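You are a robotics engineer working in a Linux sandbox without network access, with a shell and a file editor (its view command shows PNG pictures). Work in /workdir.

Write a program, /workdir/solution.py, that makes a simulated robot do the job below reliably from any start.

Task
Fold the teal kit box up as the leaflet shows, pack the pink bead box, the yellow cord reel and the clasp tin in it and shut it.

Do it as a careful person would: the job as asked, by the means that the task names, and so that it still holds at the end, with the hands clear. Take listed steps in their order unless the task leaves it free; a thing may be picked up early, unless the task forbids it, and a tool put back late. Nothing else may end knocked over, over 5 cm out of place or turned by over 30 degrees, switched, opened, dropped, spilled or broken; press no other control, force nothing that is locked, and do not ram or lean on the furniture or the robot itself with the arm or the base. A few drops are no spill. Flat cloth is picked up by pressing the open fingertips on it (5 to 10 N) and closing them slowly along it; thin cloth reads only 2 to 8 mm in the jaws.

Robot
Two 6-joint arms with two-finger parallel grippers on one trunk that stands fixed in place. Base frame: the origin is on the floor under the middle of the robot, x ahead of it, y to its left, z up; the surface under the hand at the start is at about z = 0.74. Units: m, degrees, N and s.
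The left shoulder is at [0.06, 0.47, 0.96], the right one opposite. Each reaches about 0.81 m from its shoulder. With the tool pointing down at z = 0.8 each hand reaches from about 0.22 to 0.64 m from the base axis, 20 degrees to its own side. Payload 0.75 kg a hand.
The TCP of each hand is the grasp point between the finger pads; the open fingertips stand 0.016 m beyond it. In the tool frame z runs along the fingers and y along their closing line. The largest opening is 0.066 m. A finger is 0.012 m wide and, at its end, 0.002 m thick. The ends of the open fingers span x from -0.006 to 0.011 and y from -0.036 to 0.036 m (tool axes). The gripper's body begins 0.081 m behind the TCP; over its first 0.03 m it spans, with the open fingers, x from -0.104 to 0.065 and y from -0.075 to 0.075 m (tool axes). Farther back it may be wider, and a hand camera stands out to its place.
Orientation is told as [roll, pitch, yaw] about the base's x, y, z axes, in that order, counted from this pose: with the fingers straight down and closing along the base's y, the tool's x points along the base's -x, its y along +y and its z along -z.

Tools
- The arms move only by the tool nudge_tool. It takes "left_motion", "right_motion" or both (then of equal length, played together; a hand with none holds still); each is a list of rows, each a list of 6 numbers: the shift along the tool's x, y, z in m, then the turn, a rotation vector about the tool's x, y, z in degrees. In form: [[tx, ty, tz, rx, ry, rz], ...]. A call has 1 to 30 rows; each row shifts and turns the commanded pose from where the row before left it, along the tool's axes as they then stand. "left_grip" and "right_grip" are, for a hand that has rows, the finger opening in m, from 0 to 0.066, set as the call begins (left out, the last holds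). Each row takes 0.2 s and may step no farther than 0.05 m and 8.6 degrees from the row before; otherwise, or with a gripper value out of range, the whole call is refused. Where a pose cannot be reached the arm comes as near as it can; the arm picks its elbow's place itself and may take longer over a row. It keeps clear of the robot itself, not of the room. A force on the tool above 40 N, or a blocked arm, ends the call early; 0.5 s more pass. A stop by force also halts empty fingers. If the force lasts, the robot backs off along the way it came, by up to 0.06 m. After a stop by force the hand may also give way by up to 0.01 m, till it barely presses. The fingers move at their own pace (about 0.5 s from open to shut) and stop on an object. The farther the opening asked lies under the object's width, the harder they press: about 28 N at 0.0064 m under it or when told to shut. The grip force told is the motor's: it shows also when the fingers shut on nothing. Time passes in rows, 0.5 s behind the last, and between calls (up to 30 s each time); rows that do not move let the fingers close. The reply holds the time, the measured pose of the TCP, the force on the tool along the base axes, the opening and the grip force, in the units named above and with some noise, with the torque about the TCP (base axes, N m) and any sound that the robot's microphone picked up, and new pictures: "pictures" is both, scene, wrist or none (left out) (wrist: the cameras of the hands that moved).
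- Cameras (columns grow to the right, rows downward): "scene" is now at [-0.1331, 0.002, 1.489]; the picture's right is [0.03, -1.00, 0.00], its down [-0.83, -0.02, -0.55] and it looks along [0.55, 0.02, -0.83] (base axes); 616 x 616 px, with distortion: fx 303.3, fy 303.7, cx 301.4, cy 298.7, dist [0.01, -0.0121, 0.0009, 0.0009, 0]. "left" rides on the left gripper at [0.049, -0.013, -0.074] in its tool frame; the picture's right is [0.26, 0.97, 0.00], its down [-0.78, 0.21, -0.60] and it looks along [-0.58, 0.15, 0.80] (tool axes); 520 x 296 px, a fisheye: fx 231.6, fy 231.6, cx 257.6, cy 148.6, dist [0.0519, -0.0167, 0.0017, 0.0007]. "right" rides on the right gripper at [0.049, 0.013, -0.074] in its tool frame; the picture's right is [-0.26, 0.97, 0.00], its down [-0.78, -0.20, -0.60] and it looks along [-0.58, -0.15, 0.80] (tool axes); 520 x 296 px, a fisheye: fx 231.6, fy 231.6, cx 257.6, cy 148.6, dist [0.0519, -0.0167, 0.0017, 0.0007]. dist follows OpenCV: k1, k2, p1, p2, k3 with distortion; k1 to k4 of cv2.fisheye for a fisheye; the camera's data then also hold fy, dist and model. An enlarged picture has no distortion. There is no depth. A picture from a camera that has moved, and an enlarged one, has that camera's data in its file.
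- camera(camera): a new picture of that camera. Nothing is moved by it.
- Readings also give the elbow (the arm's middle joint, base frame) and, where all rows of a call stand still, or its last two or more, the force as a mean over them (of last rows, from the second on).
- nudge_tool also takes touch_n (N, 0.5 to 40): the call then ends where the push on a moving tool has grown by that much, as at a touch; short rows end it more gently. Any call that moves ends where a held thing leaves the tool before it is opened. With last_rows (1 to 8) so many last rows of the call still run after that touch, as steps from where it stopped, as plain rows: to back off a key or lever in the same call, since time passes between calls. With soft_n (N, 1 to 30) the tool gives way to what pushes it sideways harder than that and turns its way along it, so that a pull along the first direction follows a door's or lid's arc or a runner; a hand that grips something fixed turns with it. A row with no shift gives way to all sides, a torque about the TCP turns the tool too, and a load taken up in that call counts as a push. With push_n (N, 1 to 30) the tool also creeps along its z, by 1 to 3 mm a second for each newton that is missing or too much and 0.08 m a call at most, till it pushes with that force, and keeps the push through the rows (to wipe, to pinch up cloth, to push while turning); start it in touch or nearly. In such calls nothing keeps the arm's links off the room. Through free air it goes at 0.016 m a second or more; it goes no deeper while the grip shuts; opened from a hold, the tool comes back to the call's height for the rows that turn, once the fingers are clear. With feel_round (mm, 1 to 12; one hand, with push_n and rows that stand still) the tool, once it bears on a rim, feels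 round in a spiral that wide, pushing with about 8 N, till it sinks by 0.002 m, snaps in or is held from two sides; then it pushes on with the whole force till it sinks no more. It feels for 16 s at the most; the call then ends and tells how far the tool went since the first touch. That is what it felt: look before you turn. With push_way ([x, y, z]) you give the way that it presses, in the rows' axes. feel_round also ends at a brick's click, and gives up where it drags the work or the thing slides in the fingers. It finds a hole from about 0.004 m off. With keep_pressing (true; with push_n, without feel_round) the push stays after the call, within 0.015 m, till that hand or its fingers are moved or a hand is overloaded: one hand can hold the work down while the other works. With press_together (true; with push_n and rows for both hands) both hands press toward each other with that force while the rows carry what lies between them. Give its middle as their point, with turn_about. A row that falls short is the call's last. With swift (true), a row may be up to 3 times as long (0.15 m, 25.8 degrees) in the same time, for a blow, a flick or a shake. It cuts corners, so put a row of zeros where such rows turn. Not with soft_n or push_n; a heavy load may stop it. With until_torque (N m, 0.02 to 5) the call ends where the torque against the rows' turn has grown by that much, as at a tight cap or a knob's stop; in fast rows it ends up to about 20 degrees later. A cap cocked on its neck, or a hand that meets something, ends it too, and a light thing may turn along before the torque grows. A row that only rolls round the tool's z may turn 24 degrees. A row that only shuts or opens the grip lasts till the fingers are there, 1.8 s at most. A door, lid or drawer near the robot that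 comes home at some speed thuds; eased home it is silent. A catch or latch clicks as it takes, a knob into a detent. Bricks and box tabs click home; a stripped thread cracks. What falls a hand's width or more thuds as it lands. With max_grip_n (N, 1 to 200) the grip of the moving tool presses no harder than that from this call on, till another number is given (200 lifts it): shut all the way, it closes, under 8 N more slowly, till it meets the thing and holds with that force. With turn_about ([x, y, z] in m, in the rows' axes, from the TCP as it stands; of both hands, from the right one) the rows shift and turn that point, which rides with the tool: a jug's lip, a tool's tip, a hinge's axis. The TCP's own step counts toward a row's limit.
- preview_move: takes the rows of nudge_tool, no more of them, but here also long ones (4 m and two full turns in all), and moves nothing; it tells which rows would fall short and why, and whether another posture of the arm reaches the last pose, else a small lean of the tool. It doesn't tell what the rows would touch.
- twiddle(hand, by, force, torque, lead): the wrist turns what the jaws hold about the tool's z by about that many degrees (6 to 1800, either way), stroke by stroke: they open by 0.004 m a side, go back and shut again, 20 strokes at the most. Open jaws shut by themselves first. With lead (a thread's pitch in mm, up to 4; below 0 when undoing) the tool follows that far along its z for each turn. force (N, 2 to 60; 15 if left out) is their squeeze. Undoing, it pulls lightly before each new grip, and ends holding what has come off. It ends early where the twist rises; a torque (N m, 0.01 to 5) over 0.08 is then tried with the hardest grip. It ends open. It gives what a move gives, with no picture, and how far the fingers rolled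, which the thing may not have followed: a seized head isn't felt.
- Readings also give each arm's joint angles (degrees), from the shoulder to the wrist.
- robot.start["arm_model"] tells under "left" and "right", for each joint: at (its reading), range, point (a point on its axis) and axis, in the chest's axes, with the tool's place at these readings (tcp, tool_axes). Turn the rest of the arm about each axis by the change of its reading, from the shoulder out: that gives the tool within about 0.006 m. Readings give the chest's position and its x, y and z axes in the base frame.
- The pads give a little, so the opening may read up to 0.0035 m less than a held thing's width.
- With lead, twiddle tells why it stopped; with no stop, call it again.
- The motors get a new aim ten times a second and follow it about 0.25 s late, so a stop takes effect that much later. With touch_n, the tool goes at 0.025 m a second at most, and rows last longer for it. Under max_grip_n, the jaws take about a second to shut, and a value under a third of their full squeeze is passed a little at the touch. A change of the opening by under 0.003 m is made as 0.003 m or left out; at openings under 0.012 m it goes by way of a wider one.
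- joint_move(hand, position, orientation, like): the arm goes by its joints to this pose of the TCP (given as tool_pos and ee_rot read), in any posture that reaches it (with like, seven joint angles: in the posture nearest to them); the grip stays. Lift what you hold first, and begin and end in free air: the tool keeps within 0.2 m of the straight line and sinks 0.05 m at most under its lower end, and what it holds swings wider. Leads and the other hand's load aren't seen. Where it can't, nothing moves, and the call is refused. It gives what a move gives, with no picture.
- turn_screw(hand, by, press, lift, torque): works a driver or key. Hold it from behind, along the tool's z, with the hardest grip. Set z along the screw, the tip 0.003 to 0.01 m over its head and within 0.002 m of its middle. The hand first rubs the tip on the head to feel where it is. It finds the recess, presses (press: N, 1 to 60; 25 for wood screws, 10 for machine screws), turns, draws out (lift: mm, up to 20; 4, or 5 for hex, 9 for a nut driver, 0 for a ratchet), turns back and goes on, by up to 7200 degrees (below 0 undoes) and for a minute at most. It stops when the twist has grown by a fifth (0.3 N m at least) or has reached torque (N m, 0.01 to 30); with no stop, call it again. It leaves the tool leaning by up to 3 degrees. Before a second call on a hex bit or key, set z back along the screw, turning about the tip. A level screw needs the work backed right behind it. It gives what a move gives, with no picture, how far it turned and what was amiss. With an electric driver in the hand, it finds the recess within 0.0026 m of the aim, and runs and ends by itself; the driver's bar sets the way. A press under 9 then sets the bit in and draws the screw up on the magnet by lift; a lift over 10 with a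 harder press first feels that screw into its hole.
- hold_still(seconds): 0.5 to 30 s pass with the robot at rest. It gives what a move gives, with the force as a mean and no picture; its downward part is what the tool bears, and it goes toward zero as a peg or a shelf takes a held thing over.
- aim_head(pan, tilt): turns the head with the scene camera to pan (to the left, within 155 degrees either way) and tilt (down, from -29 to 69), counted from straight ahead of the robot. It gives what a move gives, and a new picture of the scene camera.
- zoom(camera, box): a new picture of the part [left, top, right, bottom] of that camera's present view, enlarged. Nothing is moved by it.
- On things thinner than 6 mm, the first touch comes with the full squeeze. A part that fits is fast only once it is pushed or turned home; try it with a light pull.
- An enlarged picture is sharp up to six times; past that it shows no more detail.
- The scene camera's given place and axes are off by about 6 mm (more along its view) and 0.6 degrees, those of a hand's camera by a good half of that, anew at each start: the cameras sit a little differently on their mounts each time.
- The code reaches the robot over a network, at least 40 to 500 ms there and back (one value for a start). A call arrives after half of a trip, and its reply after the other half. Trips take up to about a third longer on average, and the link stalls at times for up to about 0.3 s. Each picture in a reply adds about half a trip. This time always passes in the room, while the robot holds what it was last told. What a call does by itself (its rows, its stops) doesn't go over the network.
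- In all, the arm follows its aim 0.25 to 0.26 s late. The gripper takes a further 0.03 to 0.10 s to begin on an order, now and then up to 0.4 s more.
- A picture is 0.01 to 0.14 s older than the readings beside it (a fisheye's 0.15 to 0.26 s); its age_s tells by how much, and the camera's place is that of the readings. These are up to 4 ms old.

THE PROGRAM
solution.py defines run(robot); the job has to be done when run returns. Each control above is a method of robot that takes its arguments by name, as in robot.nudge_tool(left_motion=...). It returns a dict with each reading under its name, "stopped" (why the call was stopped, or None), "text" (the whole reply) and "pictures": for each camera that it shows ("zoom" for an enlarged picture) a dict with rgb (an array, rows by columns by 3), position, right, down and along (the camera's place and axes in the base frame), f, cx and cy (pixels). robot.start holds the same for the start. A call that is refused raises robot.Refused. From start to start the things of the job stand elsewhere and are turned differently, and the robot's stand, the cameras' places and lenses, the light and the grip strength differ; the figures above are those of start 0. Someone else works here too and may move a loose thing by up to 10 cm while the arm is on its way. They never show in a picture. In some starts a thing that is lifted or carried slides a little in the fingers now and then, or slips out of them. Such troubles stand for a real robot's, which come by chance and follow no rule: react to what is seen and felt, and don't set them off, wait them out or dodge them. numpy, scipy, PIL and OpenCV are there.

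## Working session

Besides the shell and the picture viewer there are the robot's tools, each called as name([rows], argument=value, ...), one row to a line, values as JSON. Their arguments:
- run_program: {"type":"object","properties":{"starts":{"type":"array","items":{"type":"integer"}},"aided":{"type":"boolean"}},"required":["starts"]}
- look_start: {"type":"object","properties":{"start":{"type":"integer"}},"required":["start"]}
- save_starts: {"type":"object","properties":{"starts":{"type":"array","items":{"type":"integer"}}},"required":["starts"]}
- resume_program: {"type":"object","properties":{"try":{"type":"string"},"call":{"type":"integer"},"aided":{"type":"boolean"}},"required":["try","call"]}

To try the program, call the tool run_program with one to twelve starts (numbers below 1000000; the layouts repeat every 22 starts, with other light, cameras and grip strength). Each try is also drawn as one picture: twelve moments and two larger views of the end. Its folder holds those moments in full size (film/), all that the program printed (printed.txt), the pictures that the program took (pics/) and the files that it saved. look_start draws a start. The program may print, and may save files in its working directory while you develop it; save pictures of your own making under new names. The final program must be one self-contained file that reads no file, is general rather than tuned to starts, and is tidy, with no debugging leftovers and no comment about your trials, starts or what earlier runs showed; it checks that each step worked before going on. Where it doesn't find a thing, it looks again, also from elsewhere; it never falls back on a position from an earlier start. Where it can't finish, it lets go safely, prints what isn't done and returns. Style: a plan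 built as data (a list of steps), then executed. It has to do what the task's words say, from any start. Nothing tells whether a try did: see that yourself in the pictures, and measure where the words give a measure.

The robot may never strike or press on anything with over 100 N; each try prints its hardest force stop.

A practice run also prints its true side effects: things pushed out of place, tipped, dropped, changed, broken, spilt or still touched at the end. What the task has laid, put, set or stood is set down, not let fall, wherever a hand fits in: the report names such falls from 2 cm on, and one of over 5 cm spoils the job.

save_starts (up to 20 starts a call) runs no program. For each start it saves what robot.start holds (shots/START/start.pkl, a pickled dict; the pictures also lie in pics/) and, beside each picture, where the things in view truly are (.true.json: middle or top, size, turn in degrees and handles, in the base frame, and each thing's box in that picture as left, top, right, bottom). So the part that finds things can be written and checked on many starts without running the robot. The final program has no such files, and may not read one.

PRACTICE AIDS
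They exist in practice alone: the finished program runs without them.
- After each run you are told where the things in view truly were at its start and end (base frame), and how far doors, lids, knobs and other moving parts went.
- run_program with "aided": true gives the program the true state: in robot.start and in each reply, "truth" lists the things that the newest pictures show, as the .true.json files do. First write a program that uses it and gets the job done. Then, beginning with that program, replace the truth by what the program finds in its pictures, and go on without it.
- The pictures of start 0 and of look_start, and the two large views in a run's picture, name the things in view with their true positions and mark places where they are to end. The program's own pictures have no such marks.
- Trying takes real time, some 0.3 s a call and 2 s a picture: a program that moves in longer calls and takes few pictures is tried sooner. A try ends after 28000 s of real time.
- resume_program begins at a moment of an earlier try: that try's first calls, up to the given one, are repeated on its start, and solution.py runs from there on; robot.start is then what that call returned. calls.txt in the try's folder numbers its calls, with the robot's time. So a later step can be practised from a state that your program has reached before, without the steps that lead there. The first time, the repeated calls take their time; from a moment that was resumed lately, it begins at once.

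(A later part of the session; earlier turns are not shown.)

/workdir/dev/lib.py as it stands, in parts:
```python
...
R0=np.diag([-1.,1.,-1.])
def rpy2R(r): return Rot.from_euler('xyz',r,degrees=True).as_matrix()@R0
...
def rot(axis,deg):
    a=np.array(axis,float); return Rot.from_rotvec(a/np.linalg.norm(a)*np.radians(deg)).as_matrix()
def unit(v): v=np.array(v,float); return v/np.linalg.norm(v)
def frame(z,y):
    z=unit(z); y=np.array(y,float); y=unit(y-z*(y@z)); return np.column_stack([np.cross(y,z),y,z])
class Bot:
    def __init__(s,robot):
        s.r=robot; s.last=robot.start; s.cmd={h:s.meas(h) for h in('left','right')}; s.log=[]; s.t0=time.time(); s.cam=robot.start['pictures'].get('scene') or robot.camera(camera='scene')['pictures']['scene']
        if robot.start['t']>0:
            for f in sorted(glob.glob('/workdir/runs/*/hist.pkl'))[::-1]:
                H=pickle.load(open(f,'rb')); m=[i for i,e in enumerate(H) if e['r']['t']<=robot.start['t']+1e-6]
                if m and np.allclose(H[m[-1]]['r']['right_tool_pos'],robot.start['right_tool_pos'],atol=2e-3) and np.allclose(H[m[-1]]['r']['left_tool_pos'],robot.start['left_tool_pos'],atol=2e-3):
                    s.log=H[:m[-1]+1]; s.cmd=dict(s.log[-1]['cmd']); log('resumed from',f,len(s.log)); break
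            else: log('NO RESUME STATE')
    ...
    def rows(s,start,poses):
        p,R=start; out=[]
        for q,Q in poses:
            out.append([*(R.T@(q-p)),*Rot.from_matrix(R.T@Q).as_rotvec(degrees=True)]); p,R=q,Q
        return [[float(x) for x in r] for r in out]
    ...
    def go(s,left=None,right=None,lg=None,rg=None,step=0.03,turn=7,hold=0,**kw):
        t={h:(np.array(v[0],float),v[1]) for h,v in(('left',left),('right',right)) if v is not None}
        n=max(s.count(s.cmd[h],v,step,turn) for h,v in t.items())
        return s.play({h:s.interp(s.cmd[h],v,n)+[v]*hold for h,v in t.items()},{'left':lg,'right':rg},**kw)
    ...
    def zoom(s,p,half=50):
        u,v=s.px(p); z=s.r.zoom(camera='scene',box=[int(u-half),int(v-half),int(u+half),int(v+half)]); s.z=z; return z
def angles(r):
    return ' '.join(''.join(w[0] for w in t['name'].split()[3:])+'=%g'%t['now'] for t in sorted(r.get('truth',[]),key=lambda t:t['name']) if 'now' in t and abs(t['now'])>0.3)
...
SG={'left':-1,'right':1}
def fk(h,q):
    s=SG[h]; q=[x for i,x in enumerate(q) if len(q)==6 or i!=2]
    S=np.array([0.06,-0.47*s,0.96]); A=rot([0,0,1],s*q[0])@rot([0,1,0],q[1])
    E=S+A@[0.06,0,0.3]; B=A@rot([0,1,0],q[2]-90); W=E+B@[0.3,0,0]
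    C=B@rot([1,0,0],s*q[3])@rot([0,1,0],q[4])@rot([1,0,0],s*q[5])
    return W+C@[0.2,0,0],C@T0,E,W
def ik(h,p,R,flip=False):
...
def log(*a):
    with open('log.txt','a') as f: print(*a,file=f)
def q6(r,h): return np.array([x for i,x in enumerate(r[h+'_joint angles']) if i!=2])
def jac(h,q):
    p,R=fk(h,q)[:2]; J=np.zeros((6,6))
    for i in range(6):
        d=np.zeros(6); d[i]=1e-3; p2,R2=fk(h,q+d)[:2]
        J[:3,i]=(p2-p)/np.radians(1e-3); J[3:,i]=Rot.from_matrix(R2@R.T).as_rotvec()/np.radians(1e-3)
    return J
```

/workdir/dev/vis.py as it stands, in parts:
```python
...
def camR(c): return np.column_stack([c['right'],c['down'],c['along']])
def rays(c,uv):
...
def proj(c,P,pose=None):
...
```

View /workdir/tmp/a.png

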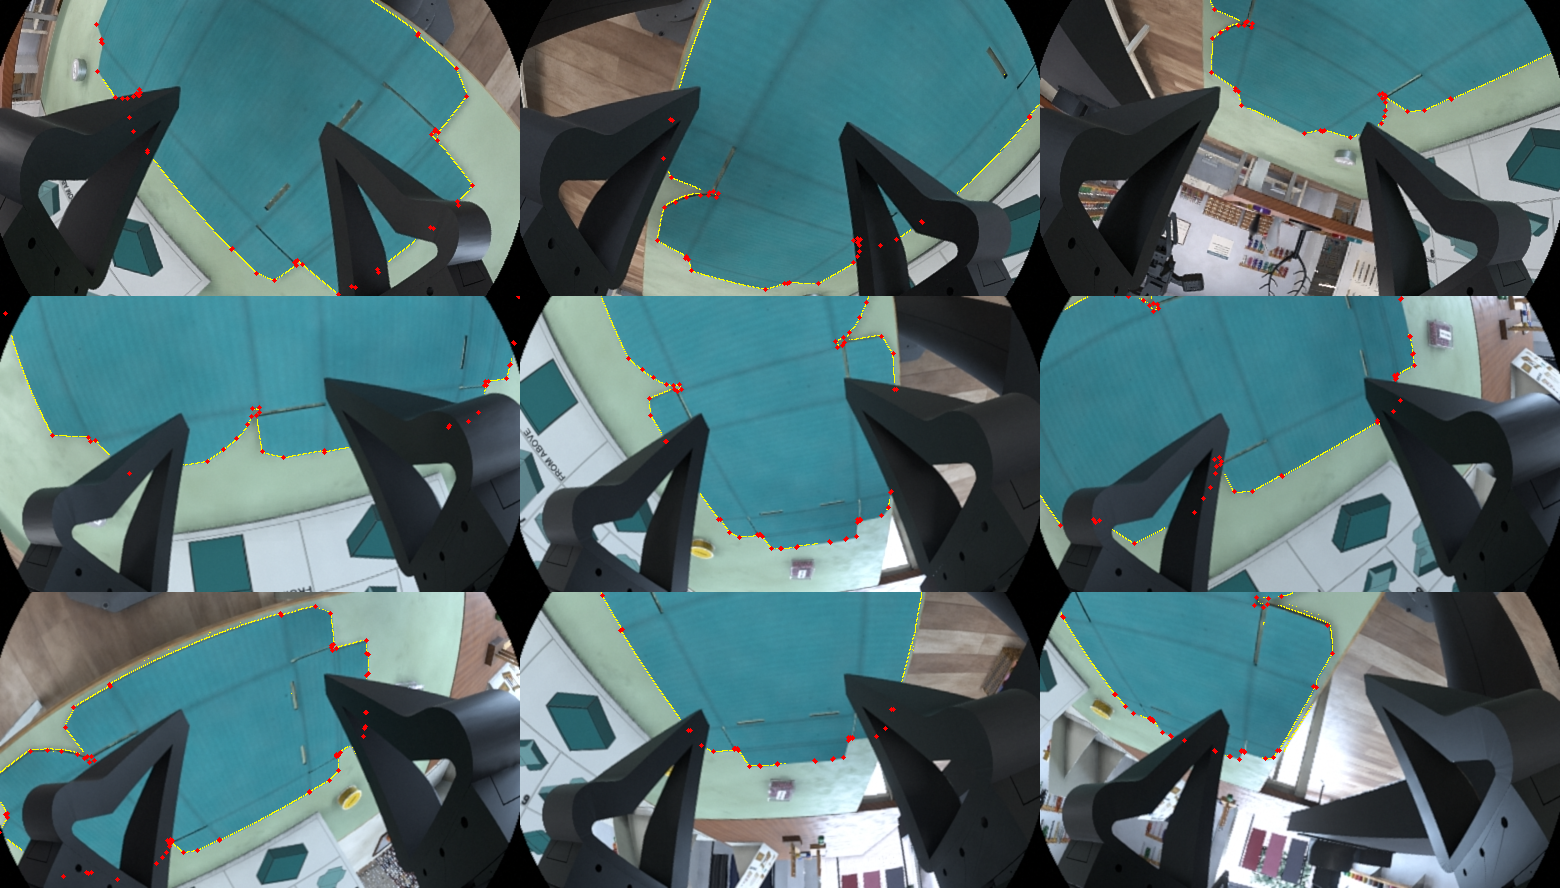

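```bash
cd /workdir; cat > tmp/cal2.py <<'E'
import sys; sys.path.insert(0,'/workdir/dev')
from vis import *
np.set_printoptions(precision=2)
def grav(h,q):
    # gravity torque of links with nominal masses
    def U(q):
        p,R,E,W=fk(h,q); S=np.array([0,0,.96])
        return 9.81*(0.8*(0.3*.96+.7*E[2])+0.85*(E[2]+W[2])/2+0.7*(W+0.1*R[:,2]-0.015*R[:,0])[2])
    return np.array([(U(q+np.eye(6)[i]*.01)-U(q))/np.radians(.01) for i in range(6)])
for st in (8,14):
  out=pickle.load(open(f'tmp/cal{st}.pkl','rb'))
  for h in('left','right'):
    O=[o for o in out if o[0]==h]; rows=[]
    for _,r,cmd,tp,good,D,uv in O:
        p=np.array(r[h+'_tool_pos']); R=rpy2R(r[h+'_ee_rot']); q=ik(h,p,R); c=r['pictures'][h]
        if good<.8: continue
        rows.append((q,ik(h,*cmd)-q,grav(h,q),R.T@(c['position']-p),R.T@camR(c),tp))
    print(st,h,len(rows),'cam',rows[0][3]*1000, 'lag range',np.array([r[1] for r in rows]).min(0),np.array([r[1] for r in rows]).max(0))
    def res(x,use):
        x=x*use; e=[]
        for q,lag,g,cp,cR,tp in rows:
            dq=x[:6]+x[18:24]*g/np.array([1,6,3,.5,.5,1])+x[24:30]*np.sign(g)
            p,R=fk(h,q+dq)[:2]; S=np.array([.06,-.47*SG[h],.96]); B=Rot.from_rotvec(x[15:18],degrees=True).as_matrix()
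            p=S+B@(p-S)+x[12:15]/1000; R=B@R
            P=p+R@(cp+x[6:9]/1000); Q=R@Rot.from_rotvec(x[9:12],degrees=True).as_matrix()@cR
            off=-cR.T@cp
            e.append(np.r_[((P+Q@off)-(tp[0]+tp[1]@off))*1000,Rot.from_matrix(Q@tp[1].T).as_rotvec(degrees=True)*3])
        return np.array(e)
    for name,sets in (('joint',[0]),('j+cam',[0,1]),('j+cam+base',[0,1,2]),('j+cam+flex',[0,1,3]),('j+cam+base+flex',[0,1,2,3]),('all',[0,1,2,3,4])):
        use=np.zeros(30)
        for k in sets: use[k*6:k*6+6]=1
        o=least_squares(lambda x:np.r_[res(x,use).ravel(),x*.1],np.zeros(30),loss='soft_l1',f_scale=1)
        e=res(o.x,use); print('  %-16s'%name,np.median(abs(e),0)*1.48/[1,1,1,3,3,3],*([o.x[k*6:k*6+6] for k in sets] if name in('j+cam','j+cam+base+flex') else []))
E
python3 tmp/cal2.py
```

```text
8 left 24 cam [ 48.32 -12.71 -74.17] lag range [-0.11 -1.81 -0.49 -0.8  -0.8  -0.54] [0.38 0.66 0.65 0.77 0.38 1.05]
  joint            [1.91 1.36 0.61 0.18 0.28 0.24]
  j+cam            [0.95 1.45 0.49 0.16 0.21 0.2 ] [ 0.41 -0.24  0.5  -0.55 -1.02 -0.4 ] [ 1.32  1.17  1.   -0.14 -0.15 -0.67]
  j+cam+base       [0.43 0.73 0.31 0.13 0.13 0.11]
  j+cam+flex       [0.89 1.32 0.39 0.22 0.16 0.2 ]
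  j+cam+base+flex  [0.47 0.72 0.31 0.12 0.1  0.13] [-0.08 -0.34 -0.15 -0.55 -0.63 -0.59] [ 1.15  2.13 -0.71 -0.01 -0.07 -0.44] [-5.27 -3.07 -2.85  0.17  0.03  0.08] [-0.   -0.08 -0.15  0.13  0.14  0.94]
  all              [0.5  0.76 0.3  0.11 0.1  0.11]
8 right 24 cam [ 48.66  12.61 -74.58] lag range [-0.34 -1.84 -0.8  -1.15 -1.17 -0.71] [0.39 0.61 1.69 0.74 0.37 1.04]
  joint            [1.94 1.27 0.74 0.31 0.67 0.24]
  j+cam            [0.93 0.6  0.46 0.12 0.23 0.1 ] [-0.83 -0.07  0.19  2.52 -0.25 -0.84] [ 0.02  2.47 -3.45 -0.37 -0.6   1.59]
  j+cam+base       [0.74 0.53 0.47 0.08 0.24 0.1 ]
  j+cam+flex       [0.91 0.58 0.44 0.12 0.2  0.11]
  j+cam+base+flex  [0.77 0.5  0.48 0.09 0.25 0.1 ] [-0.35  0.71  0.08  2.39 -0.34  0.03] [ 0.14  2.12 -2.89 -0.27 -0.55  0.89] [ 0.43 -1.56  0.92  0.56 -0.27 -0.35] [-0.    0.05  0.04 -0.18 -0.1   0.19]
  all              [0.79 0.43 0.46 0.09 0.26 0.09]
14 left 24 cam [ 49.21 -13.35 -74.21] lag range [-0.26 -2.15 -0.72 -0.4  -0.65 -1.3 ] [0.53 0.74 1.37 1.4  0.4  0.78]
  joint            [1.38 2.63 1.28 0.27 0.3  0.18]
  j+cam            [0.9  1.08 0.59 0.18 0.26 0.15] [-0.71  0.02 -0.22  0.6   1.28 -1.54] [-0.87  3.86  2.07 -0.15 -0.02  1.24]
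  j+cam+base       [0.31 0.33 0.58 0.06 0.16 0.14]
  j+cam+flex       [0.84 0.94 0.42 0.24 0.26 0.19]
  j+cam+base+flex  [0.32 0.32 0.49 0.09 0.11 0.12] [-0.1  -1.43  0.8   0.48  1.21 -2.66] [-0.72  1.78  0.58 -0.32 -0.05 -0.3 ] [ 6.47  0.59 -3.17  0.23  0.52  0.1 ] [-0.   -0.2   0.18  0.27  0.17 -1.01]
  all              [0.39 0.36 0.5  0.1  0.11 0.12]
14 right 24 cam [ 48.43  13.45 -75.17] lag range [-0.32 -2.06 -2.25 -1.37 -0.84 -0.36] [0.45 1.44 1.11 0.15 1.19 0.87]
  joint            [2.41 1.84 0.99 0.31 0.52 0.29]
  j+cam            [0.57 1.17 0.53 0.26 0.39 0.15] [ 2.21  0.31 -0.12 -4.82 -1.44 -2.44] [-1.5   0.17  5.48 -0.36 -0.28  1.28]
  j+cam+base       [1.1  0.84 0.5  0.17 0.2  0.1 ]
  j+cam+flex       [0.65 1.01 0.71 0.3  0.36 0.15]
  j+cam+base+flex  [1.07 0.68 0.62 0.18 0.22 0.11] [ 0.81  0.72 -0.78 -4.68 -1.07 -1.07] [-1.45 -1.64  3.52 -0.52 -0.19 -0.62] [-5.95  2.25 -2.62  0.02 -0.29  0.82] [-0.   -0.1   0.07 -0.08  0.2   1.33]
  all              [0.94 0.59 0.6  0.15 0.22 0.15]
```

```bash
cd /workdir
cat > solution.py <<'E'
import sys; sys.path.insert(0,'/workdir/dev')
from lib import *
def run(robot):
    b=Bot(robot)
    b.go(left=([0.33,0.42,1.0],R0),right=([0.33,-0.3,1.0],R0))
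    P=np.array([.24,-.17,1.1]); v=unit(P-b.cam['position']); z=unit(np.array([0,0,-1])-v*(-v[2]))
    data=[]
    R=frame(z,np.cross(v,z)); 
    if R[1,1]<0: R=frame(z,-R[:,1])
    for a,g in ((0,.066),(0,0),(90,0)):
        Q=R@rot([0,0,1],a); log(ik('right',P,Q))
        b.go(right=(P,Q),rg=g,hold=4); zz=b.zoom(P-z*.075,85); data.append((b.last,zz['pictures']['zoom']))
    b.go(right=([0.4,-0.2,.9],R0))
    for g in (0,.02,.04,.066):
        r=b.go(right=([0.4,-0.2,.9],R0),rg=g,hold=4,pictures='wrist')
        zz=robot.zoom(camera='right',box=[160,40,360,160]); data.append((r,zz['pictures']['zoom']))
    pickle.dump(data,open('shape.pkl','wb'))
E
```

```text
(no output)
```

run_program(starts=[8])

```text
start 8: the program ran to its end; ended at 31 s after 16 calls; force stops 0; side effects: none; picture: runs/008_start8/film.png
truly, at the start (base frame, m): teal kit box middle [0.446, 0.062, 0.741], turned 180.0 degrees; pink bead box middle [0.488, 0.357, 0.75], turned -105.0 degrees; teal kit box inside top [0.446, 0.06, 0.743], turned 180.0 degrees; yellow cord reel middle [0.666, 0.228, 0.75], turned 134.0 degrees; clasp tin middle [0.611, -0.292, 0.749], turned 34.0 degrees; teal kit box right lid wing middle [0.344, -0.163, 0.741], turned to 0.0 degrees (shut 90.0, open 0.0); teal kit box right back ear middle [0.333, -0.051, 0.741], turned to 0.0 degrees (shut 90.0, open 0.0); teal kit box lid middle [0.446, -0.16, 0.741], turned to 0.0 degrees (shut 90.0, open 0.0); teal kit box back wall middle [0.446, -0.052, 0.741], turned to -0.0 degrees (shut 90.0, open 0.0); teal kit box right front ear middle [0.333, 0.174, 0.741], turned to -0.0 degrees (shut 90.0, open 0.0); teal kit box wall top middle [0.446, 0.205, 0.741], turned to -0.0 degrees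 (shut 90.0, open 0.0); teal kit box inner wall middle [0.446, 0.234, 0.741], turned to -0.0 degrees (shut 90.0, open 0.0); teal kit box front wall middle [0.446, 0.175, 0.741], turned to -0.0 degrees (shut 90.0, open 0.0); teal kit box lid flap middle [0.446, -0.263, 0.741], turned to 0.0 degrees (shut 90.0, open 0.0); teal kit box right side middle [0.333, 0.062, 0.741], turned to -0.0 degrees (shut 90.0, open 0.0); teal kit box left lid wing middle [0.549, -0.163, 0.741], turned to 0.0 degrees (shut 90.0, open 0.0)
truly, at the end (base frame, m): teal kit box middle [0.446, 0.062, 0.741], turned 180.0 degrees; pink bead box middle [0.488, 0.357, 0.75], turned -105.0 degrees; teal kit box inside top [0.446, 0.06, 0.743], turned 180.0 degrees; yellow cord reel middle [0.666, 0.228, 0.75], turned 134.0 degrees; clasp tin middle [0.611, -0.292, 0.749], turned 34.0 degrees; teal kit box lid middle [0.446, -0.16, 0.741], turned to 0.0 degrees (shut 90.0, open 0.0); teal kit box right lid wing middle [0.344, -0.163, 0.741], turned to 0.0 degrees (shut 90.0, open 0.0); teal kit box lid flap middle [0.446, -0.263, 0.741], turned to 0.0 degrees (shut 90.0, open 0.0); teal kit box left lid wing middle [0.549, -0.163, 0.741], turned to 0.0 degrees (shut 90.0, open 0.0); teal kit box back wall middle [0.446, -0.052, 0.741], turned to -0.0 degrees (shut 90.0, open 0.0); teal kit box right back ear middle [0.333, -0.051, 0.741], turned to 0.0 degrees (shut 90.0, open 0.0); teal kit box left back ear middle [0.559, -0.051, 0.741], turned to 0.0 degrees (shut 90.0, open 0.0); teal kit box right side middle [0.333, 0.062, 0.741], turned to -0.0 degrees (shut 90.0, open 0.0); teal kit box inner wall middle [0.446, 0.234, 0.741], turned to -0.0 degrees (shut 90.0, open 0.0); teal kit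 box left side middle [0.56, 0.062, 0.741], turned to -0.0 degrees (shut 90.0, open 0.0); teal kit box wall top middle [0.446, 0.205, 0.741], turned to -0.0 degrees (shut 90.0, open 0.0)
truly, parts that move: teal kit box right lid wing turns from 90 (shut) to 0 (open) degrees: 0 at the start, 0 to 0 on the way, 0 at the end; teal kit box right back ear turns from 90 (shut) to 0 (open) degrees: 0 at the start, 0 to 0 on the way, 0 at the end; teal kit box lid turns from 90 (shut) to 0 (open) degrees: 0 at the start, 0 to 0 on the way, 0 at the end; teal kit box back wall turns from 90 (shut) to 0 (open) degrees: -0 at the start, -0 to -0 on the way, -0 at the end; teal kit box right front ear turns from 90 (shut) to 0 (open) degrees: -0 at the start, -0 to -0 on the way, -0 at the end; teal kit box wall top turns from 90 (shut) to 0 (open) degrees: -0 at the start, -0 to -0 on the way, -0 at the end; teal kit box inner wall turns from 90 (shut) to 0 (open) degrees: -0 at the start, -0 to -0 on the way, -0 at the end; teal kit box front wall turns from 90 (shut) to 0 (open) degrees: -0 at the start, -0 to -0 on the way, -0 at the end
```

```bash
cd /workdir; cat > tmp/shape.py <<'E'
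import sys; sys.path.insert(0,'/workdir/dev')
from vis import *
data=pickle.load(open('runs/008_start8/shape.pkl','rb')); ims=[]
for (r,c),ax in zip(data[:3],(1,1,0)):
    p=np.array(r['right_tool_pos']); R=rpy2R(r['right_ee_rot']); res=.0005
    U,Z=np.meshgrid(np.arange(-.12,.12,res),np.arange(-.21,.04,res))
    P=p+U[...,None]*R[:,ax]+Z[...,None]*R[:,2]; uv=proj(c,P).reshape(*U.shape,2).astype('f4')
    im=cv2.remap(c['rgb'],uv[...,0],uv[...,1],1); im=(255*(im/255.)**.6).astype('u1')
    for u in range(-100,101,20): x=int((u/1000+.12)/res); cv2.line(im,(x,0),(x,999),(255,255,0) if u else (255,0,0),1) if u%40==0 else 0; cv2.putText(im,str(u),(x-10,495),0,.35,(255,0,0),1)
    for u in range(-200,41,40): y=int((u/1000+.21)/res); cv2.line(im,(0,y),(999,y),(255,255,0) if u else (255,0,0),1); cv2.putText(im,str(u),(0,y-2),0,.35,(255,0,0),1)
    ims.append(im)
top=np.hstack(ims); z=[cv2.resize((255*(c['rgb']/255.)**.6).astype('u1'),(720,int(720*c['rgb'].shape[0]/c['rgb'].shape[1]))) for r,c in (data[3],data[6])]
print(data[3][1]['rgb'].shape,{k:v for k,v in data[3][1].items() if k!='rgb'})
cv2.imwrite('tmp/a.png',np.vstack([top,np.hstack(z)])[:,:,::-1])
E
python3 tmp/shape.py
```

```text
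(520, 520, 3) {'position': array([ 0.3515, -0.1856,  0.9801]), 'right': array([0.2526, 0.9675, 0.0137]), 'down': array([ 0.772 , -0.21  ,  0.5999]), 'along': array([ 0.5833, -0.141 , -0.8   ]), 'f': 530.6, 'cx': 252.7, 'cy': 387.6, 'age_s': 0.169}
```

View /workdir/tmp/a.png

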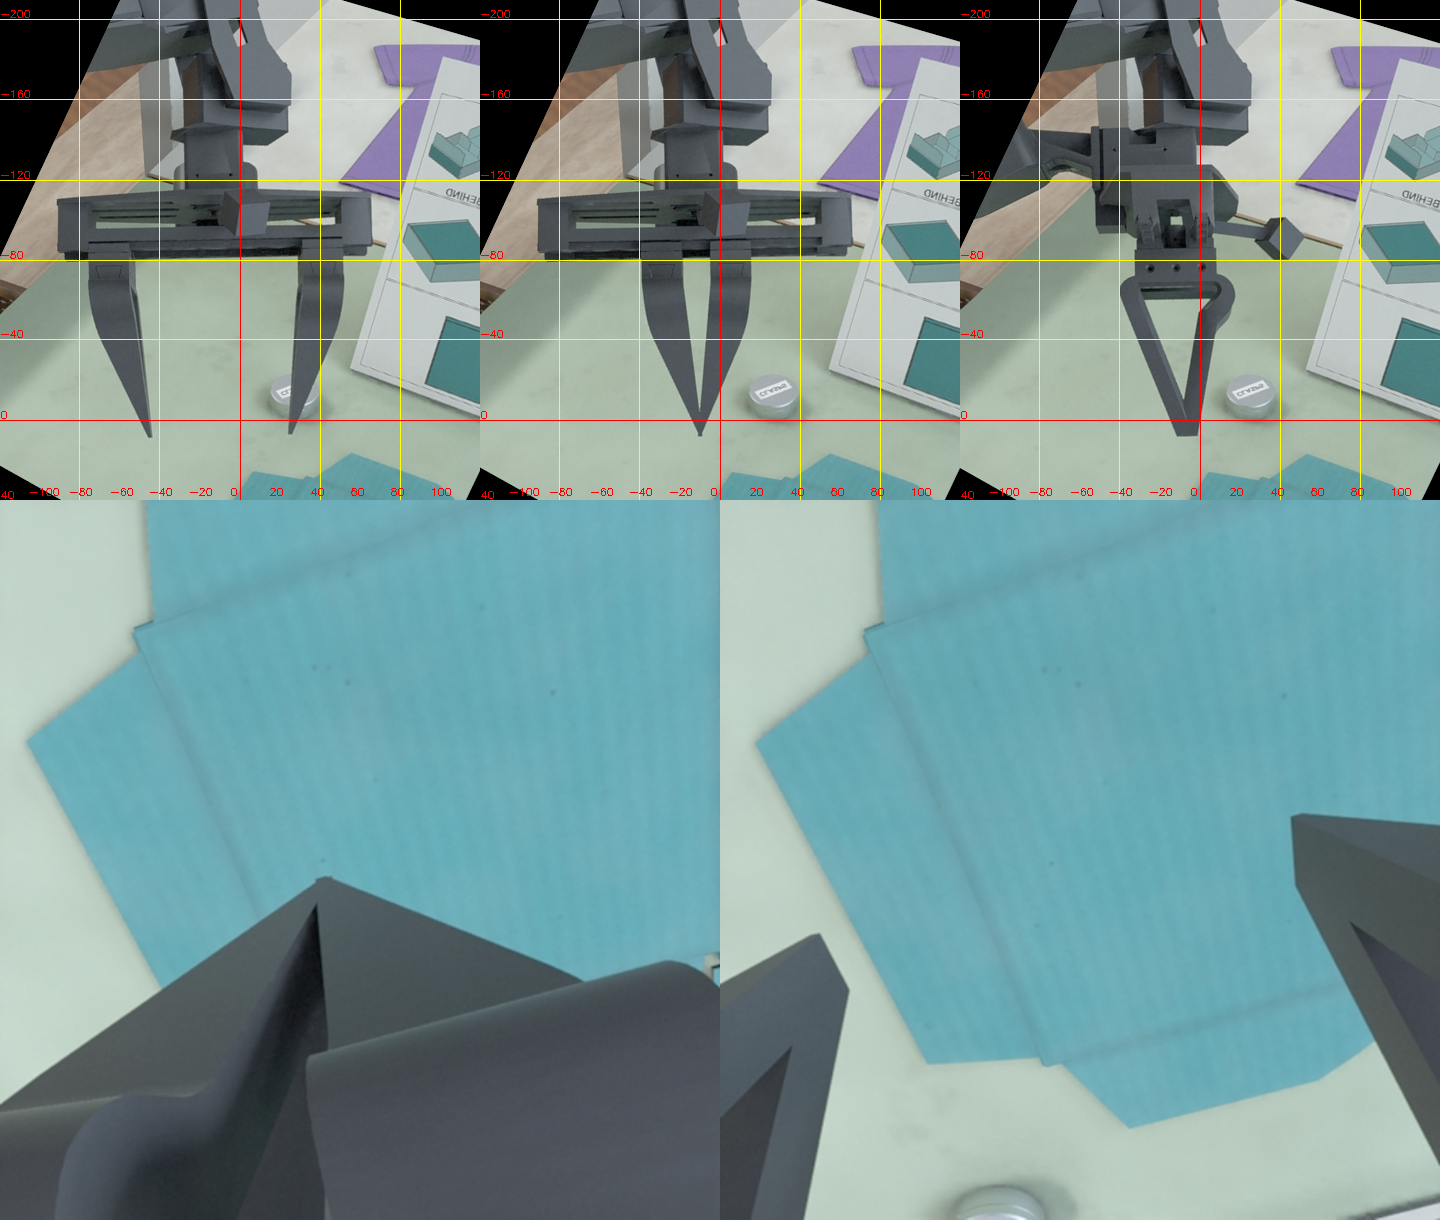

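```bash
cd /workdir; cat > tmp/fing.py <<'E'
import sys; sys.path.insert(0,'/workdir/dev')
from vis import *
np.set_printoptions(precision=1)
data=pickle.load(open('runs/008_start8/shape.pkl','rb'))
ims=[]
for r,c in data[3:]:
    print(r['right_opening'])
r,c=data[6]; p=np.array(r['right_tool_pos']); R=rpy2R(r['right_ee_rot']); cp=R.T@(c['position']-p); cR=R.T@camR(c); print(cp*1000,cR.T.round(3).tolist())
for a,b in (((416.7,227.5),(70.8,313.4)),((416,278),(93.2,353.9))):
    d=rays(c,[a,b])@cR.T
    for w in (.066,.068):
        s=np.linalg.lstsq(np.column_stack([d[0],-d[1]]),[0,w,0],rcond=None)[0]; print(w,(cp+s[0]*d[0])*1000,(cp+s[1]*d[1])*1000)
im=np.hstack([c['rgb'] for r,c in data[4:]]); cv2.imwrite('tmp/a.png',(255*(im/255.)**.6).astype('u1')[:,:,::-1])
# camera mount as given, over the starts
for h in('left','right'):
    M=[]
    for i in range(22):
        s=pickle.load(open(f'shots/{i}/start.pkl','rb')); c=s['pictures'][h]; p=np.array(s[h+'_tool_pos']); R=rpy2R(s[h+'_ee_rot'])
        M.append(np.r_[R.T@(c['position']-p)*1000,Rot.from_matrix(R.T@camR(c)).as_rotvec(degrees=True),c['f'],c['cx'],c['cy'],s[h+'_opening']*1000,*c['rgb'].shape[:2]])
    print(h,np.mean(M,0),np.std(M,0))
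E
python3 tmp/fing.py
```

```text
0.0
0.02
0.04
0.066
[ 49.   12.8 -74.7] [[-0.255, 0.967, -0.001], [-0.776, -0.205, -0.597], [-0.577, -0.152, 0.803]]
0.066 [10.  32.1 16.3] [  9.9 -33.9  16.2]
0.068 [ 8.8 32.7 19. ] [  8.7 -35.3  19. ]
0.066 [-0.5 31.6 17.8] [ -0.6 -34.4  17.7]
0.068 [-2.  32.1 20.6] [ -2.1 -35.9  20.5]
left [ 48.5 -13.  -74.2 -31.2 -24.   72.4 231.6 257.6 148.6  66.  296.  520. ] [0.4 0.5 0.1 0.1 0.  0.1 0.  0.  0.  0.1 0.  0. ]
right [ 48.6  12.9 -74.9 -25.7 -33.4 100.8 231.6 257.6 148.6  66.  296.  520. ] [0.3 0.3 0.3 0.1 0.1 0.1 0.  0.  0.  0.1 0.  0. ]
```

View /workdir/tmp/a.png

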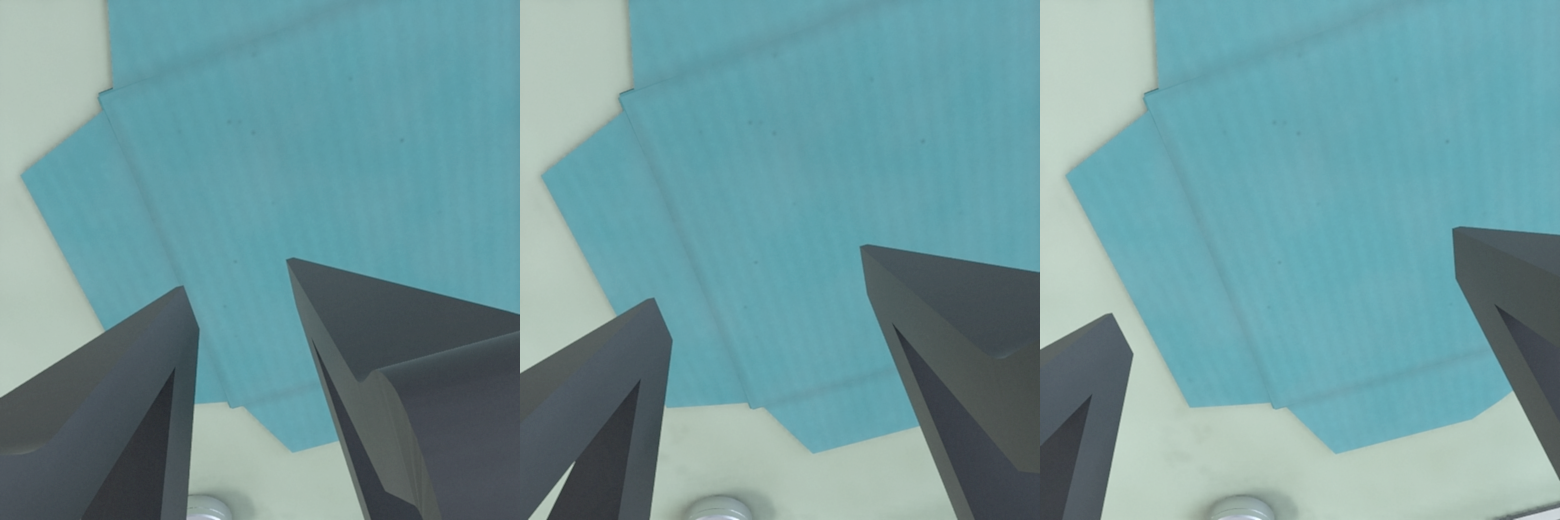

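```bash
cd /workdir
cat > dev/arm.py <<'E'
from vis import *
TIPX,TIPZ=0.004,0.016
class Arm:
    def __init__(s,h,r):
        s.h=h; s.cal=np.zeros(18); s.tipfix=np.zeros(3)
        s.up=np.array([.15,.6,.5,.5,.2,.5]); s.dn=np.array([-.2,-1.8,-.45,-.4,-.4,-.5])
        s.read(r); s.cmd=s.pose_read; s.qc=s.q.copy(); s.qd=s.q.copy(); s.off=np.zeros(6); s.way=np.zeros(6); s.grip=r[h+'_opening']
    def read(s,r):
        h=s.h; s.pose_read=(np.array(r[h+'_tool_pos']),rpy2R(r[h+'_ee_rot'])); s.force=np.array(r[h+'_wrist_force']); s.opening=r[h+'_opening']
        qj=q6(r,h); q=ik(h,*s.pose_read,flip=qj[4]<0); s.q=qj if q is None or abs(q-qj).max()>3 else q
    def base(s,cal):
        S=np.array([.06,-.47*SG[s.h],.96]); B=Rot.from_rotvec(cal[15:18],degrees=True).as_matrix(); return S-B@S+cal[12:15]/1000,B
    def true(s,q=None,cal=None):
        cal=s.cal if cal is None else cal; p,R=fk(s.h,(s.q if q is None else q)+cal[:6])[:2]; t,B=s.base(cal); R=B@R
        return t+B@p+R@s.tipfix,R
    def solve(s,pose):
        t,B=s.base(s.cal); q=ik(s.h,B.T@(pose[0]-pose[1]@s.tipfix-t),B.T@pose[1])
        if q is None: raise ValueError('out of reach %s %s'%(s.h,pose[0]))
        return q-s.cal[:6]
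    def point(s,off): p,R=s.true(); return p+R@off
    def aim(s,q,extra=0):
        d=q-s.qd; mv=abs(d)>0.04
        s.way=np.where(mv,np.sign(d),s.way); s.qd=np.where(mv,q,s.qd)
        s.off=np.where(mv,np.where(d>0,s.up,s.dn),s.off)
        return s.qd+s.off+extra
    def learn(s,q0):
        lag=s.qc-s.q; ok=(s.q-q0)*s.way>0.15
        s.up=np.where(ok&(s.way>0),np.clip(lag,-.5,2.5),s.up); s.dn=np.where(ok&(s.way<0),np.clip(lag,-3,.5),s.dn)
        s.dn=np.minimum(s.dn,s.up); s.off=lag; s.qd=s.q.copy()
def interp(a,b,n):
    rv=Rot.from_matrix(a[1].T@b[1]).as_rotvec()
    return [(a[0]+(b[0]-a[0])*k/n, a[1]@Rot.from_rotvec(rv*k/n).as_matrix()) for k in range(1,n+1)]
def count(a,b,step,turn):
    return max(1,int(np.ceil(np.linalg.norm(b[0]-a[0])/step)),int(np.ceil(np.degrees(Rot.from_matrix(a[1].T@b[1]).magnitude())/turn)))
def tip(P,R,off): return (np.array(P,float)-R@np.array(off),R)
class Rig:
    def __init__(s,robot):
        s.r=robot; s.last=robot.start; s.arm={h:Arm(h,robot.start) for h in SG}; s.hist=[]; s.t0=time.time(); s.state={}
        s.cam=robot.start['pictures'].get('scene') or robot.camera(camera='scene')['pictures']['scene']
        if robot.start['t']>0:
            for f in sorted(glob.glob('/workdir/runs/*/rig.pkl'))[::-1]:
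                H=pickle.load(open(f,'rb')); m=[i for i,e in enumerate(H) if e['r']['t']<=robot.start['t']+1e-6]
                if m and all(np.allclose(H[m[-1]]['r'][h+'_tool_pos'],robot.start[h+'_tool_pos'],atol=1.5e-3) for h in SG) and robot.start['t']-H[m[-1]]['r']['t']<3:
                    s.hist=H[:m[-1]+1]; s.arm,s.state=pickle.loads(s.hist[-1]['arm']); log('resumed from',f); break
            else: log('NO RESUME STATE')
    def rec(s):
        s.hist.append({'arm':pickle.dumps((s.arm,s.state)),'r':{k:v for k,v in s.last.items() if k!='pictures'}}); pickle.dump(s.hist,open('rig.pkl','wb'))
    def send(s,qs,grips={},**kw):
        """qs: hand -> list of commanded joint vectors"""
        n=max(len(v) for v in qs.values()); P={h:[s.arm[h].cmd]+[fk(h,q)[:2] for q in v+[v[-1]]*(n-len(v))] for h,v in qs.items()}
        seq={h:[] for h in qs}
        for i in range(n):
            m=max(count(P[h][i],P[h][i+1],.049,8.5) for h in qs)
            for h in qs: seq[h]+=interp(P[h][i],P[h][i+1],m)
        n=len(seq[h])
        for i in range(0,n,30):
            a={}
            for h in qs:
                A=s.arm[h]; rows=[]
                for p,R in seq[h][i:i+30]:
                    rows.append([float(x) for x in(*(A.cmd[1].T@(p-A.cmd[0])),*Rot.from_matrix(A.cmd[1].T@R).as_rotvec(degrees=True))]); A.cmd=(p,R)
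                a[h+'_motion']=rows
                if grips.get(h) is not None: a[h+'_grip']=A.grip=grips[h]
            s.last=s.r.nudge_tool(**a,**(kw if i+30>=n else {k:v for k,v in kw.items() if k!='pictures'}))
            if s.last['stopped']: log('STOPPED',s.last['stopped']); break
        for h in qs: s.arm[h].qc=qs[h][-1]
        for A in s.arm.values(): A.read(s.last)
        ex=[l for l in s.last['text'].split('\n') if not l.startswith(('t:','left_','right_','chest','head','left joints','right joints'))]
        if ex: log('    ',ex)
    def path(s,paths,grips={},free=True,hold=1,extra={},**kw):
        q0={h:s.arm[h].q for h in paths}; qs={}
        for h,p in paths.items():
            A=s.arm[h]; qs[h]=[A.aim(A.solve(x),extra.get(h,0)) for x in p]; qs[h]+=qs[h][-1:]*hold; A.goal=p[-1]
        s.send(qs,grips,**kw)
        if free:
            for h in paths: s.arm[h].learn(q0[h])
        s.rec(); return s.last
    def go(s,left=None,right=None,lg=None,rg=None,step=.03,turn=7,**kw):
        t={h:(np.array(v[0],float),v[1]) for h,v in(('left',left),('right',right)) if v is not None}
        a={h:s.arm[h].true(s.arm[h].qd) for h in t}; n=max(count(a[h],t[h],step,turn) for h in t)
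        return s.path({h:interp(a[h],t[h],n) for h in t},{'left':lg,'right':rg},**kw)
    def place(s,tol=.001,**kw):
        s.go(**kw)
        for i in range(3):
            if all(np.linalg.norm(s.arm[h].true()[0]-kw[h][0])<tol for h in SG if h in kw): break
            s.go(**kw)
    def show(s,tag,h,off=(0,0,0),org=(0,0,.74)):
        A=s.arm[h]; g=A.goal[0]+A.goal[1]@off; p=A.point(off)
        log(f"{tag:10s} #{s.r._n} {h[0]} p={((p-org)*1000).round(1)} e={((p-g)*1000).round(1)} F={A.force} lag={(A.qc-A.q).round(1)}",angles(s.last))
    def zoom(s,p,half=50):
        u,v=proj(s.cam,p)[0]; return s.r.zoom(camera='scene',box=[int(u-half),int(v-half),int(u+half),int(v+half)])
def offline_cal(st,h):
    out=[o for o in pickle.load(open(f'/workdir/tmp/cal{st}.pkl','rb')) if o[0]==h and o[4]>.8]; rows=[]
    for _,r,cmd,tp,good,D,uv in out:
        A=Arm(h,r); p,R=A.pose_read; c=r['pictures'][h]; rows.append((A.q,R.T@(c['position']-p),R.T@camR(c),tp))
    def res(x):
        e=[]
        for q,cp,cR,tp in rows:
            p,R=A.true(q,x); P=p+R@(cp+x[6:9]/1000); Q=R@Rot.from_rotvec(x[9:12],degrees=True).as_matrix()@cR; off=-cR.T@cp
            e.append(np.r_[((P+Q@off)-(tp[0]+tp[1]@off))*1000,Rot.from_matrix(Q@tp[1].T).as_rotvec(degrees=True)*3])
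        return np.r_[np.ravel(e),x*np.r_[[.2]*6,[.3]*3,[2]*3,[.1]*3,[1]*3]]
    return least_squares(res,np.zeros(18),loss='soft_l1').x
E
python3 - <<'E'
import sys; sys.path.insert(0,'/workdir/dev')
from arm import *
c={h:offline_cal(8,h) for h in SG}; print(c); pickle.dump(c,open('tmp/c8.pkl','wb'))
E
cat > solution.py <<'E'
import sys; sys.path.insert(0,'/workdir/dev')
from arm import *
def run(robot):
    b=Rig(robot); cal=pickle.load(open('/workdir/tmp/c8.pkl','rb'))
    for h in SG: b.arm[h].cal=cal[h]
    A=b.arm['right']; c=cal['right']; cp=np.array([.049,.0128,-.0747])
    A.tipfix=c[6:9]/1000+cp+Rot.from_rotvec(c[9:12],degrees=True).apply(np.array([.0047,-.001,.017])-cp)-[TIPX,0,TIPZ]; log(A.tipfix)
    TC=np.array([TIPX,0,TIPZ])
    R=frame([.15,.2,-1],[0,1,0])
    P=np.array([.42,-.12,.743])
    b.go(left=([.33,.35,1.],R0),right=tip(P+[0,0,.1],R,TC),rg=0); b.show('a','right',TC)
    for d in ([0,0,.05],[0,0,.06],[.01,0,.06],[.01,.01,.06],[0,0,.04],[0,0,.042],[0,0,.04],[0,0,.01]):
        for i in range(2): b.go(right=tip(P+d,R,TC)); b.show('%g %g %g'%tuple(np.array(d)*1000),'right',TC,P)
    for z in (6,3,1,-1,-3,-6,-9,-12):
        b.go(right=tip(P+[0,0,z/1000],R,TC),free=False); b.show('z%d'%z,'right',TC,P)
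    qc=A.qc.copy(); D=[]
    for j,amps in ((1,(-.5,-1,-1.5,-2,-2.5,-3,-3.5,0)),(2,(1,-1,0)),(0,(1,-1,0)),(3,(2,-2,0)),(4,(1.5,-1.5,0))):
        for a in amps:
            b.send({'right':[qc+np.eye(6)[j]*a]*4}); b.show('j%d %g'%(j,a),'right',TC,P); log('            T',b.last['right_ft_torque'],'tau',(-jac('right',A.q).T@np.r_[A.force,b.last['right_ft_torque']]).round(1))
E
```

```text
{'left': array([-0.1465,  0.0851, -0.1272, -0.5274, -0.6693, -0.1935,  1.1621,  2.5374, -0.2687, -0.0036, -0.0898, -0.0393, -5.6856, -2.6354, -1.9067,  0.0362, -0.1215,  0.0059]), 'right': array([-0.6728,  0.3016,  0.0849,  2.3753, -0.3007,  0.9289,  0.3849,  1.3462, -3.2091, -0.2762, -0.5123, -0.0059,  0.5513, -1.3811,  0.1636,  0.3686, -0.0852, -0.0267])}
```

run_program(starts=[8])

```text
start 8: the program ran to its end; ended at 70 s after 45 calls; force stops 0; side effects: kb box lid is still touched; picture: runs/009_start8/film.png
truly, at the start (base frame, m): teal kit box middle [0.446, 0.062, 0.741], turned 180.0 degrees; pink bead box middle [0.488, 0.357, 0.75], turned -105.0 degrees; teal kit box inside top [0.446, 0.06, 0.743], turned 180.0 degrees; yellow cord reel middle [0.666, 0.228, 0.75], turned 134.0 degrees; clasp tin middle [0.611, -0.292, 0.749], turned 34.0 degrees; teal kit box right lid wing middle [0.344, -0.163, 0.741], turned to 0.0 degrees (shut 90.0, open 0.0); teal kit box right back ear middle [0.333, -0.051, 0.741], turned to 0.0 degrees (shut 90.0, open 0.0); teal kit box lid middle [0.446, -0.16, 0.741], turned to 0.0 degrees (shut 90.0, open 0.0); teal kit box back wall middle [0.446, -0.052, 0.741], turned to -0.0 degrees (shut 90.0, open 0.0); teal kit box right front ear middle [0.333, 0.174, 0.741], turned to -0.0 degrees (shut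 90.0, open 0.0); teal kit box wall top middle [0.446, 0.205, 0.741], turned to -0.0 degrees (shut 90.0, open 0.0); teal kit box inner wall middle [0.446, 0.234, 0.741], turned to -0.0 degrees (shut 90.0, open 0.0); teal kit box front wall middle [0.446, 0.175, 0.741], turned to -0.0 degrees (shut 90.0, open 0.0); teal kit box lid flap middle [0.446, -0.263, 0.741], turned to 0.0 degrees (shut 90.0, open 0.0); teal kit box right side middle [0.333, 0.062, 0.741], turned to -0.0 degrees (shut 90.0, open 0.0); teal kit box left lid wing middle [0.549, -0.163, 0.741], turned to 0.0 degrees (shut 90.0, open 0.0)
truly, at the end (base frame, m): teal kit box middle [0.456, 0.072, 0.742], turned -180.0 degrees; pink bead box middle [0.488, 0.357, 0.75], turned -105.0 degrees; teal kit box inside top [0.456, 0.07, 0.743], turned -180.0 degrees; yellow cord reel middle [0.666, 0.228, 0.75], turned 134.0 degrees; clasp tin middle [0.611, -0.292, 0.749], turned 34.0 degrees; teal kit box lid middle [0.457, -0.149, 0.741], turned to 0.1 degrees (shut 90.0, open 0.0); teal kit box back wall middle [0.456, -0.041, 0.741], turned to -0.1 degrees (shut 90.0, open 0.0); teal kit box right lid wing middle [0.354, -0.153, 0.742], turned to 0.2 degrees (shut 90.0, open 0.0); teal kit box right back ear middle [0.343, -0.041, 0.742], turned to 0.0 degrees (shut 90.0, open 0.0); teal kit box left lid wing middle [0.559, -0.152, 0.742], turned to 0.1 degrees (shut 90.0, open 0.0); teal kit box lid flap middle [0.457, -0.253, 0.742], turned to 0.0 degrees (shut 90.0, open 0.0); teal kit box left back ear middle [0.569, -0.04, 0.742], turned to -0.0 degrees (shut 90.0, open 0.0); teal kit box right side middle [0.343, 0.072, 0.742], turned to 0.0 degrees (shut 90.0, open 0.0); teal kit box left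 side middle [0.569, 0.072, 0.742], turned to 0.0 degrees (shut 90.0, open 0.0); teal kit box front wall middle [0.456, 0.185, 0.742], turned to 0.0 degrees (shut 90.0, open 0.0); teal kit box right front ear middle [0.343, 0.184, 0.742], turned to 0.0 degrees (shut 90.0, open 0.0)
truly, parts that move: teal kit box right lid wing turns from 90 (shut) to 0 (open) degrees: 0 at the start, 0 to 0.2 on the way, 0.2 at the end; teal kit box right back ear turns from 90 (shut) to 0 (open) degrees: 0 at the start, 0 to 0 on the way, 0 at the end; teal kit box lid turns from 90 (shut) to 0 (open) degrees: 0 at the start, 0 to 0.1 on the way, 0.1 at the end; teal kit box back wall turns from 90 (shut) to 0 (open) degrees: -0 at the start, -0.1 to -0 on the way, -0.1 at the end; teal kit box right front ear turns from 90 (shut) to 0 (open) degrees: -0 at the start, -0 to -0 on the way, 0 at the end; teal kit box wall top turns from 90 (shut) to 0 (open) degrees: -0 at the start, -0 to -0 on the way, -0 at the end; teal kit box inner wall turns from 90 (shut) to 0 (open) degrees: -0 at the start, -0 to -0 on the way, -0 at the end; teal kit box front wall turns from 90 (shut) to 0 (open) degrees: -0 at the start, -0 to -0 on the way, 0 at the end
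```

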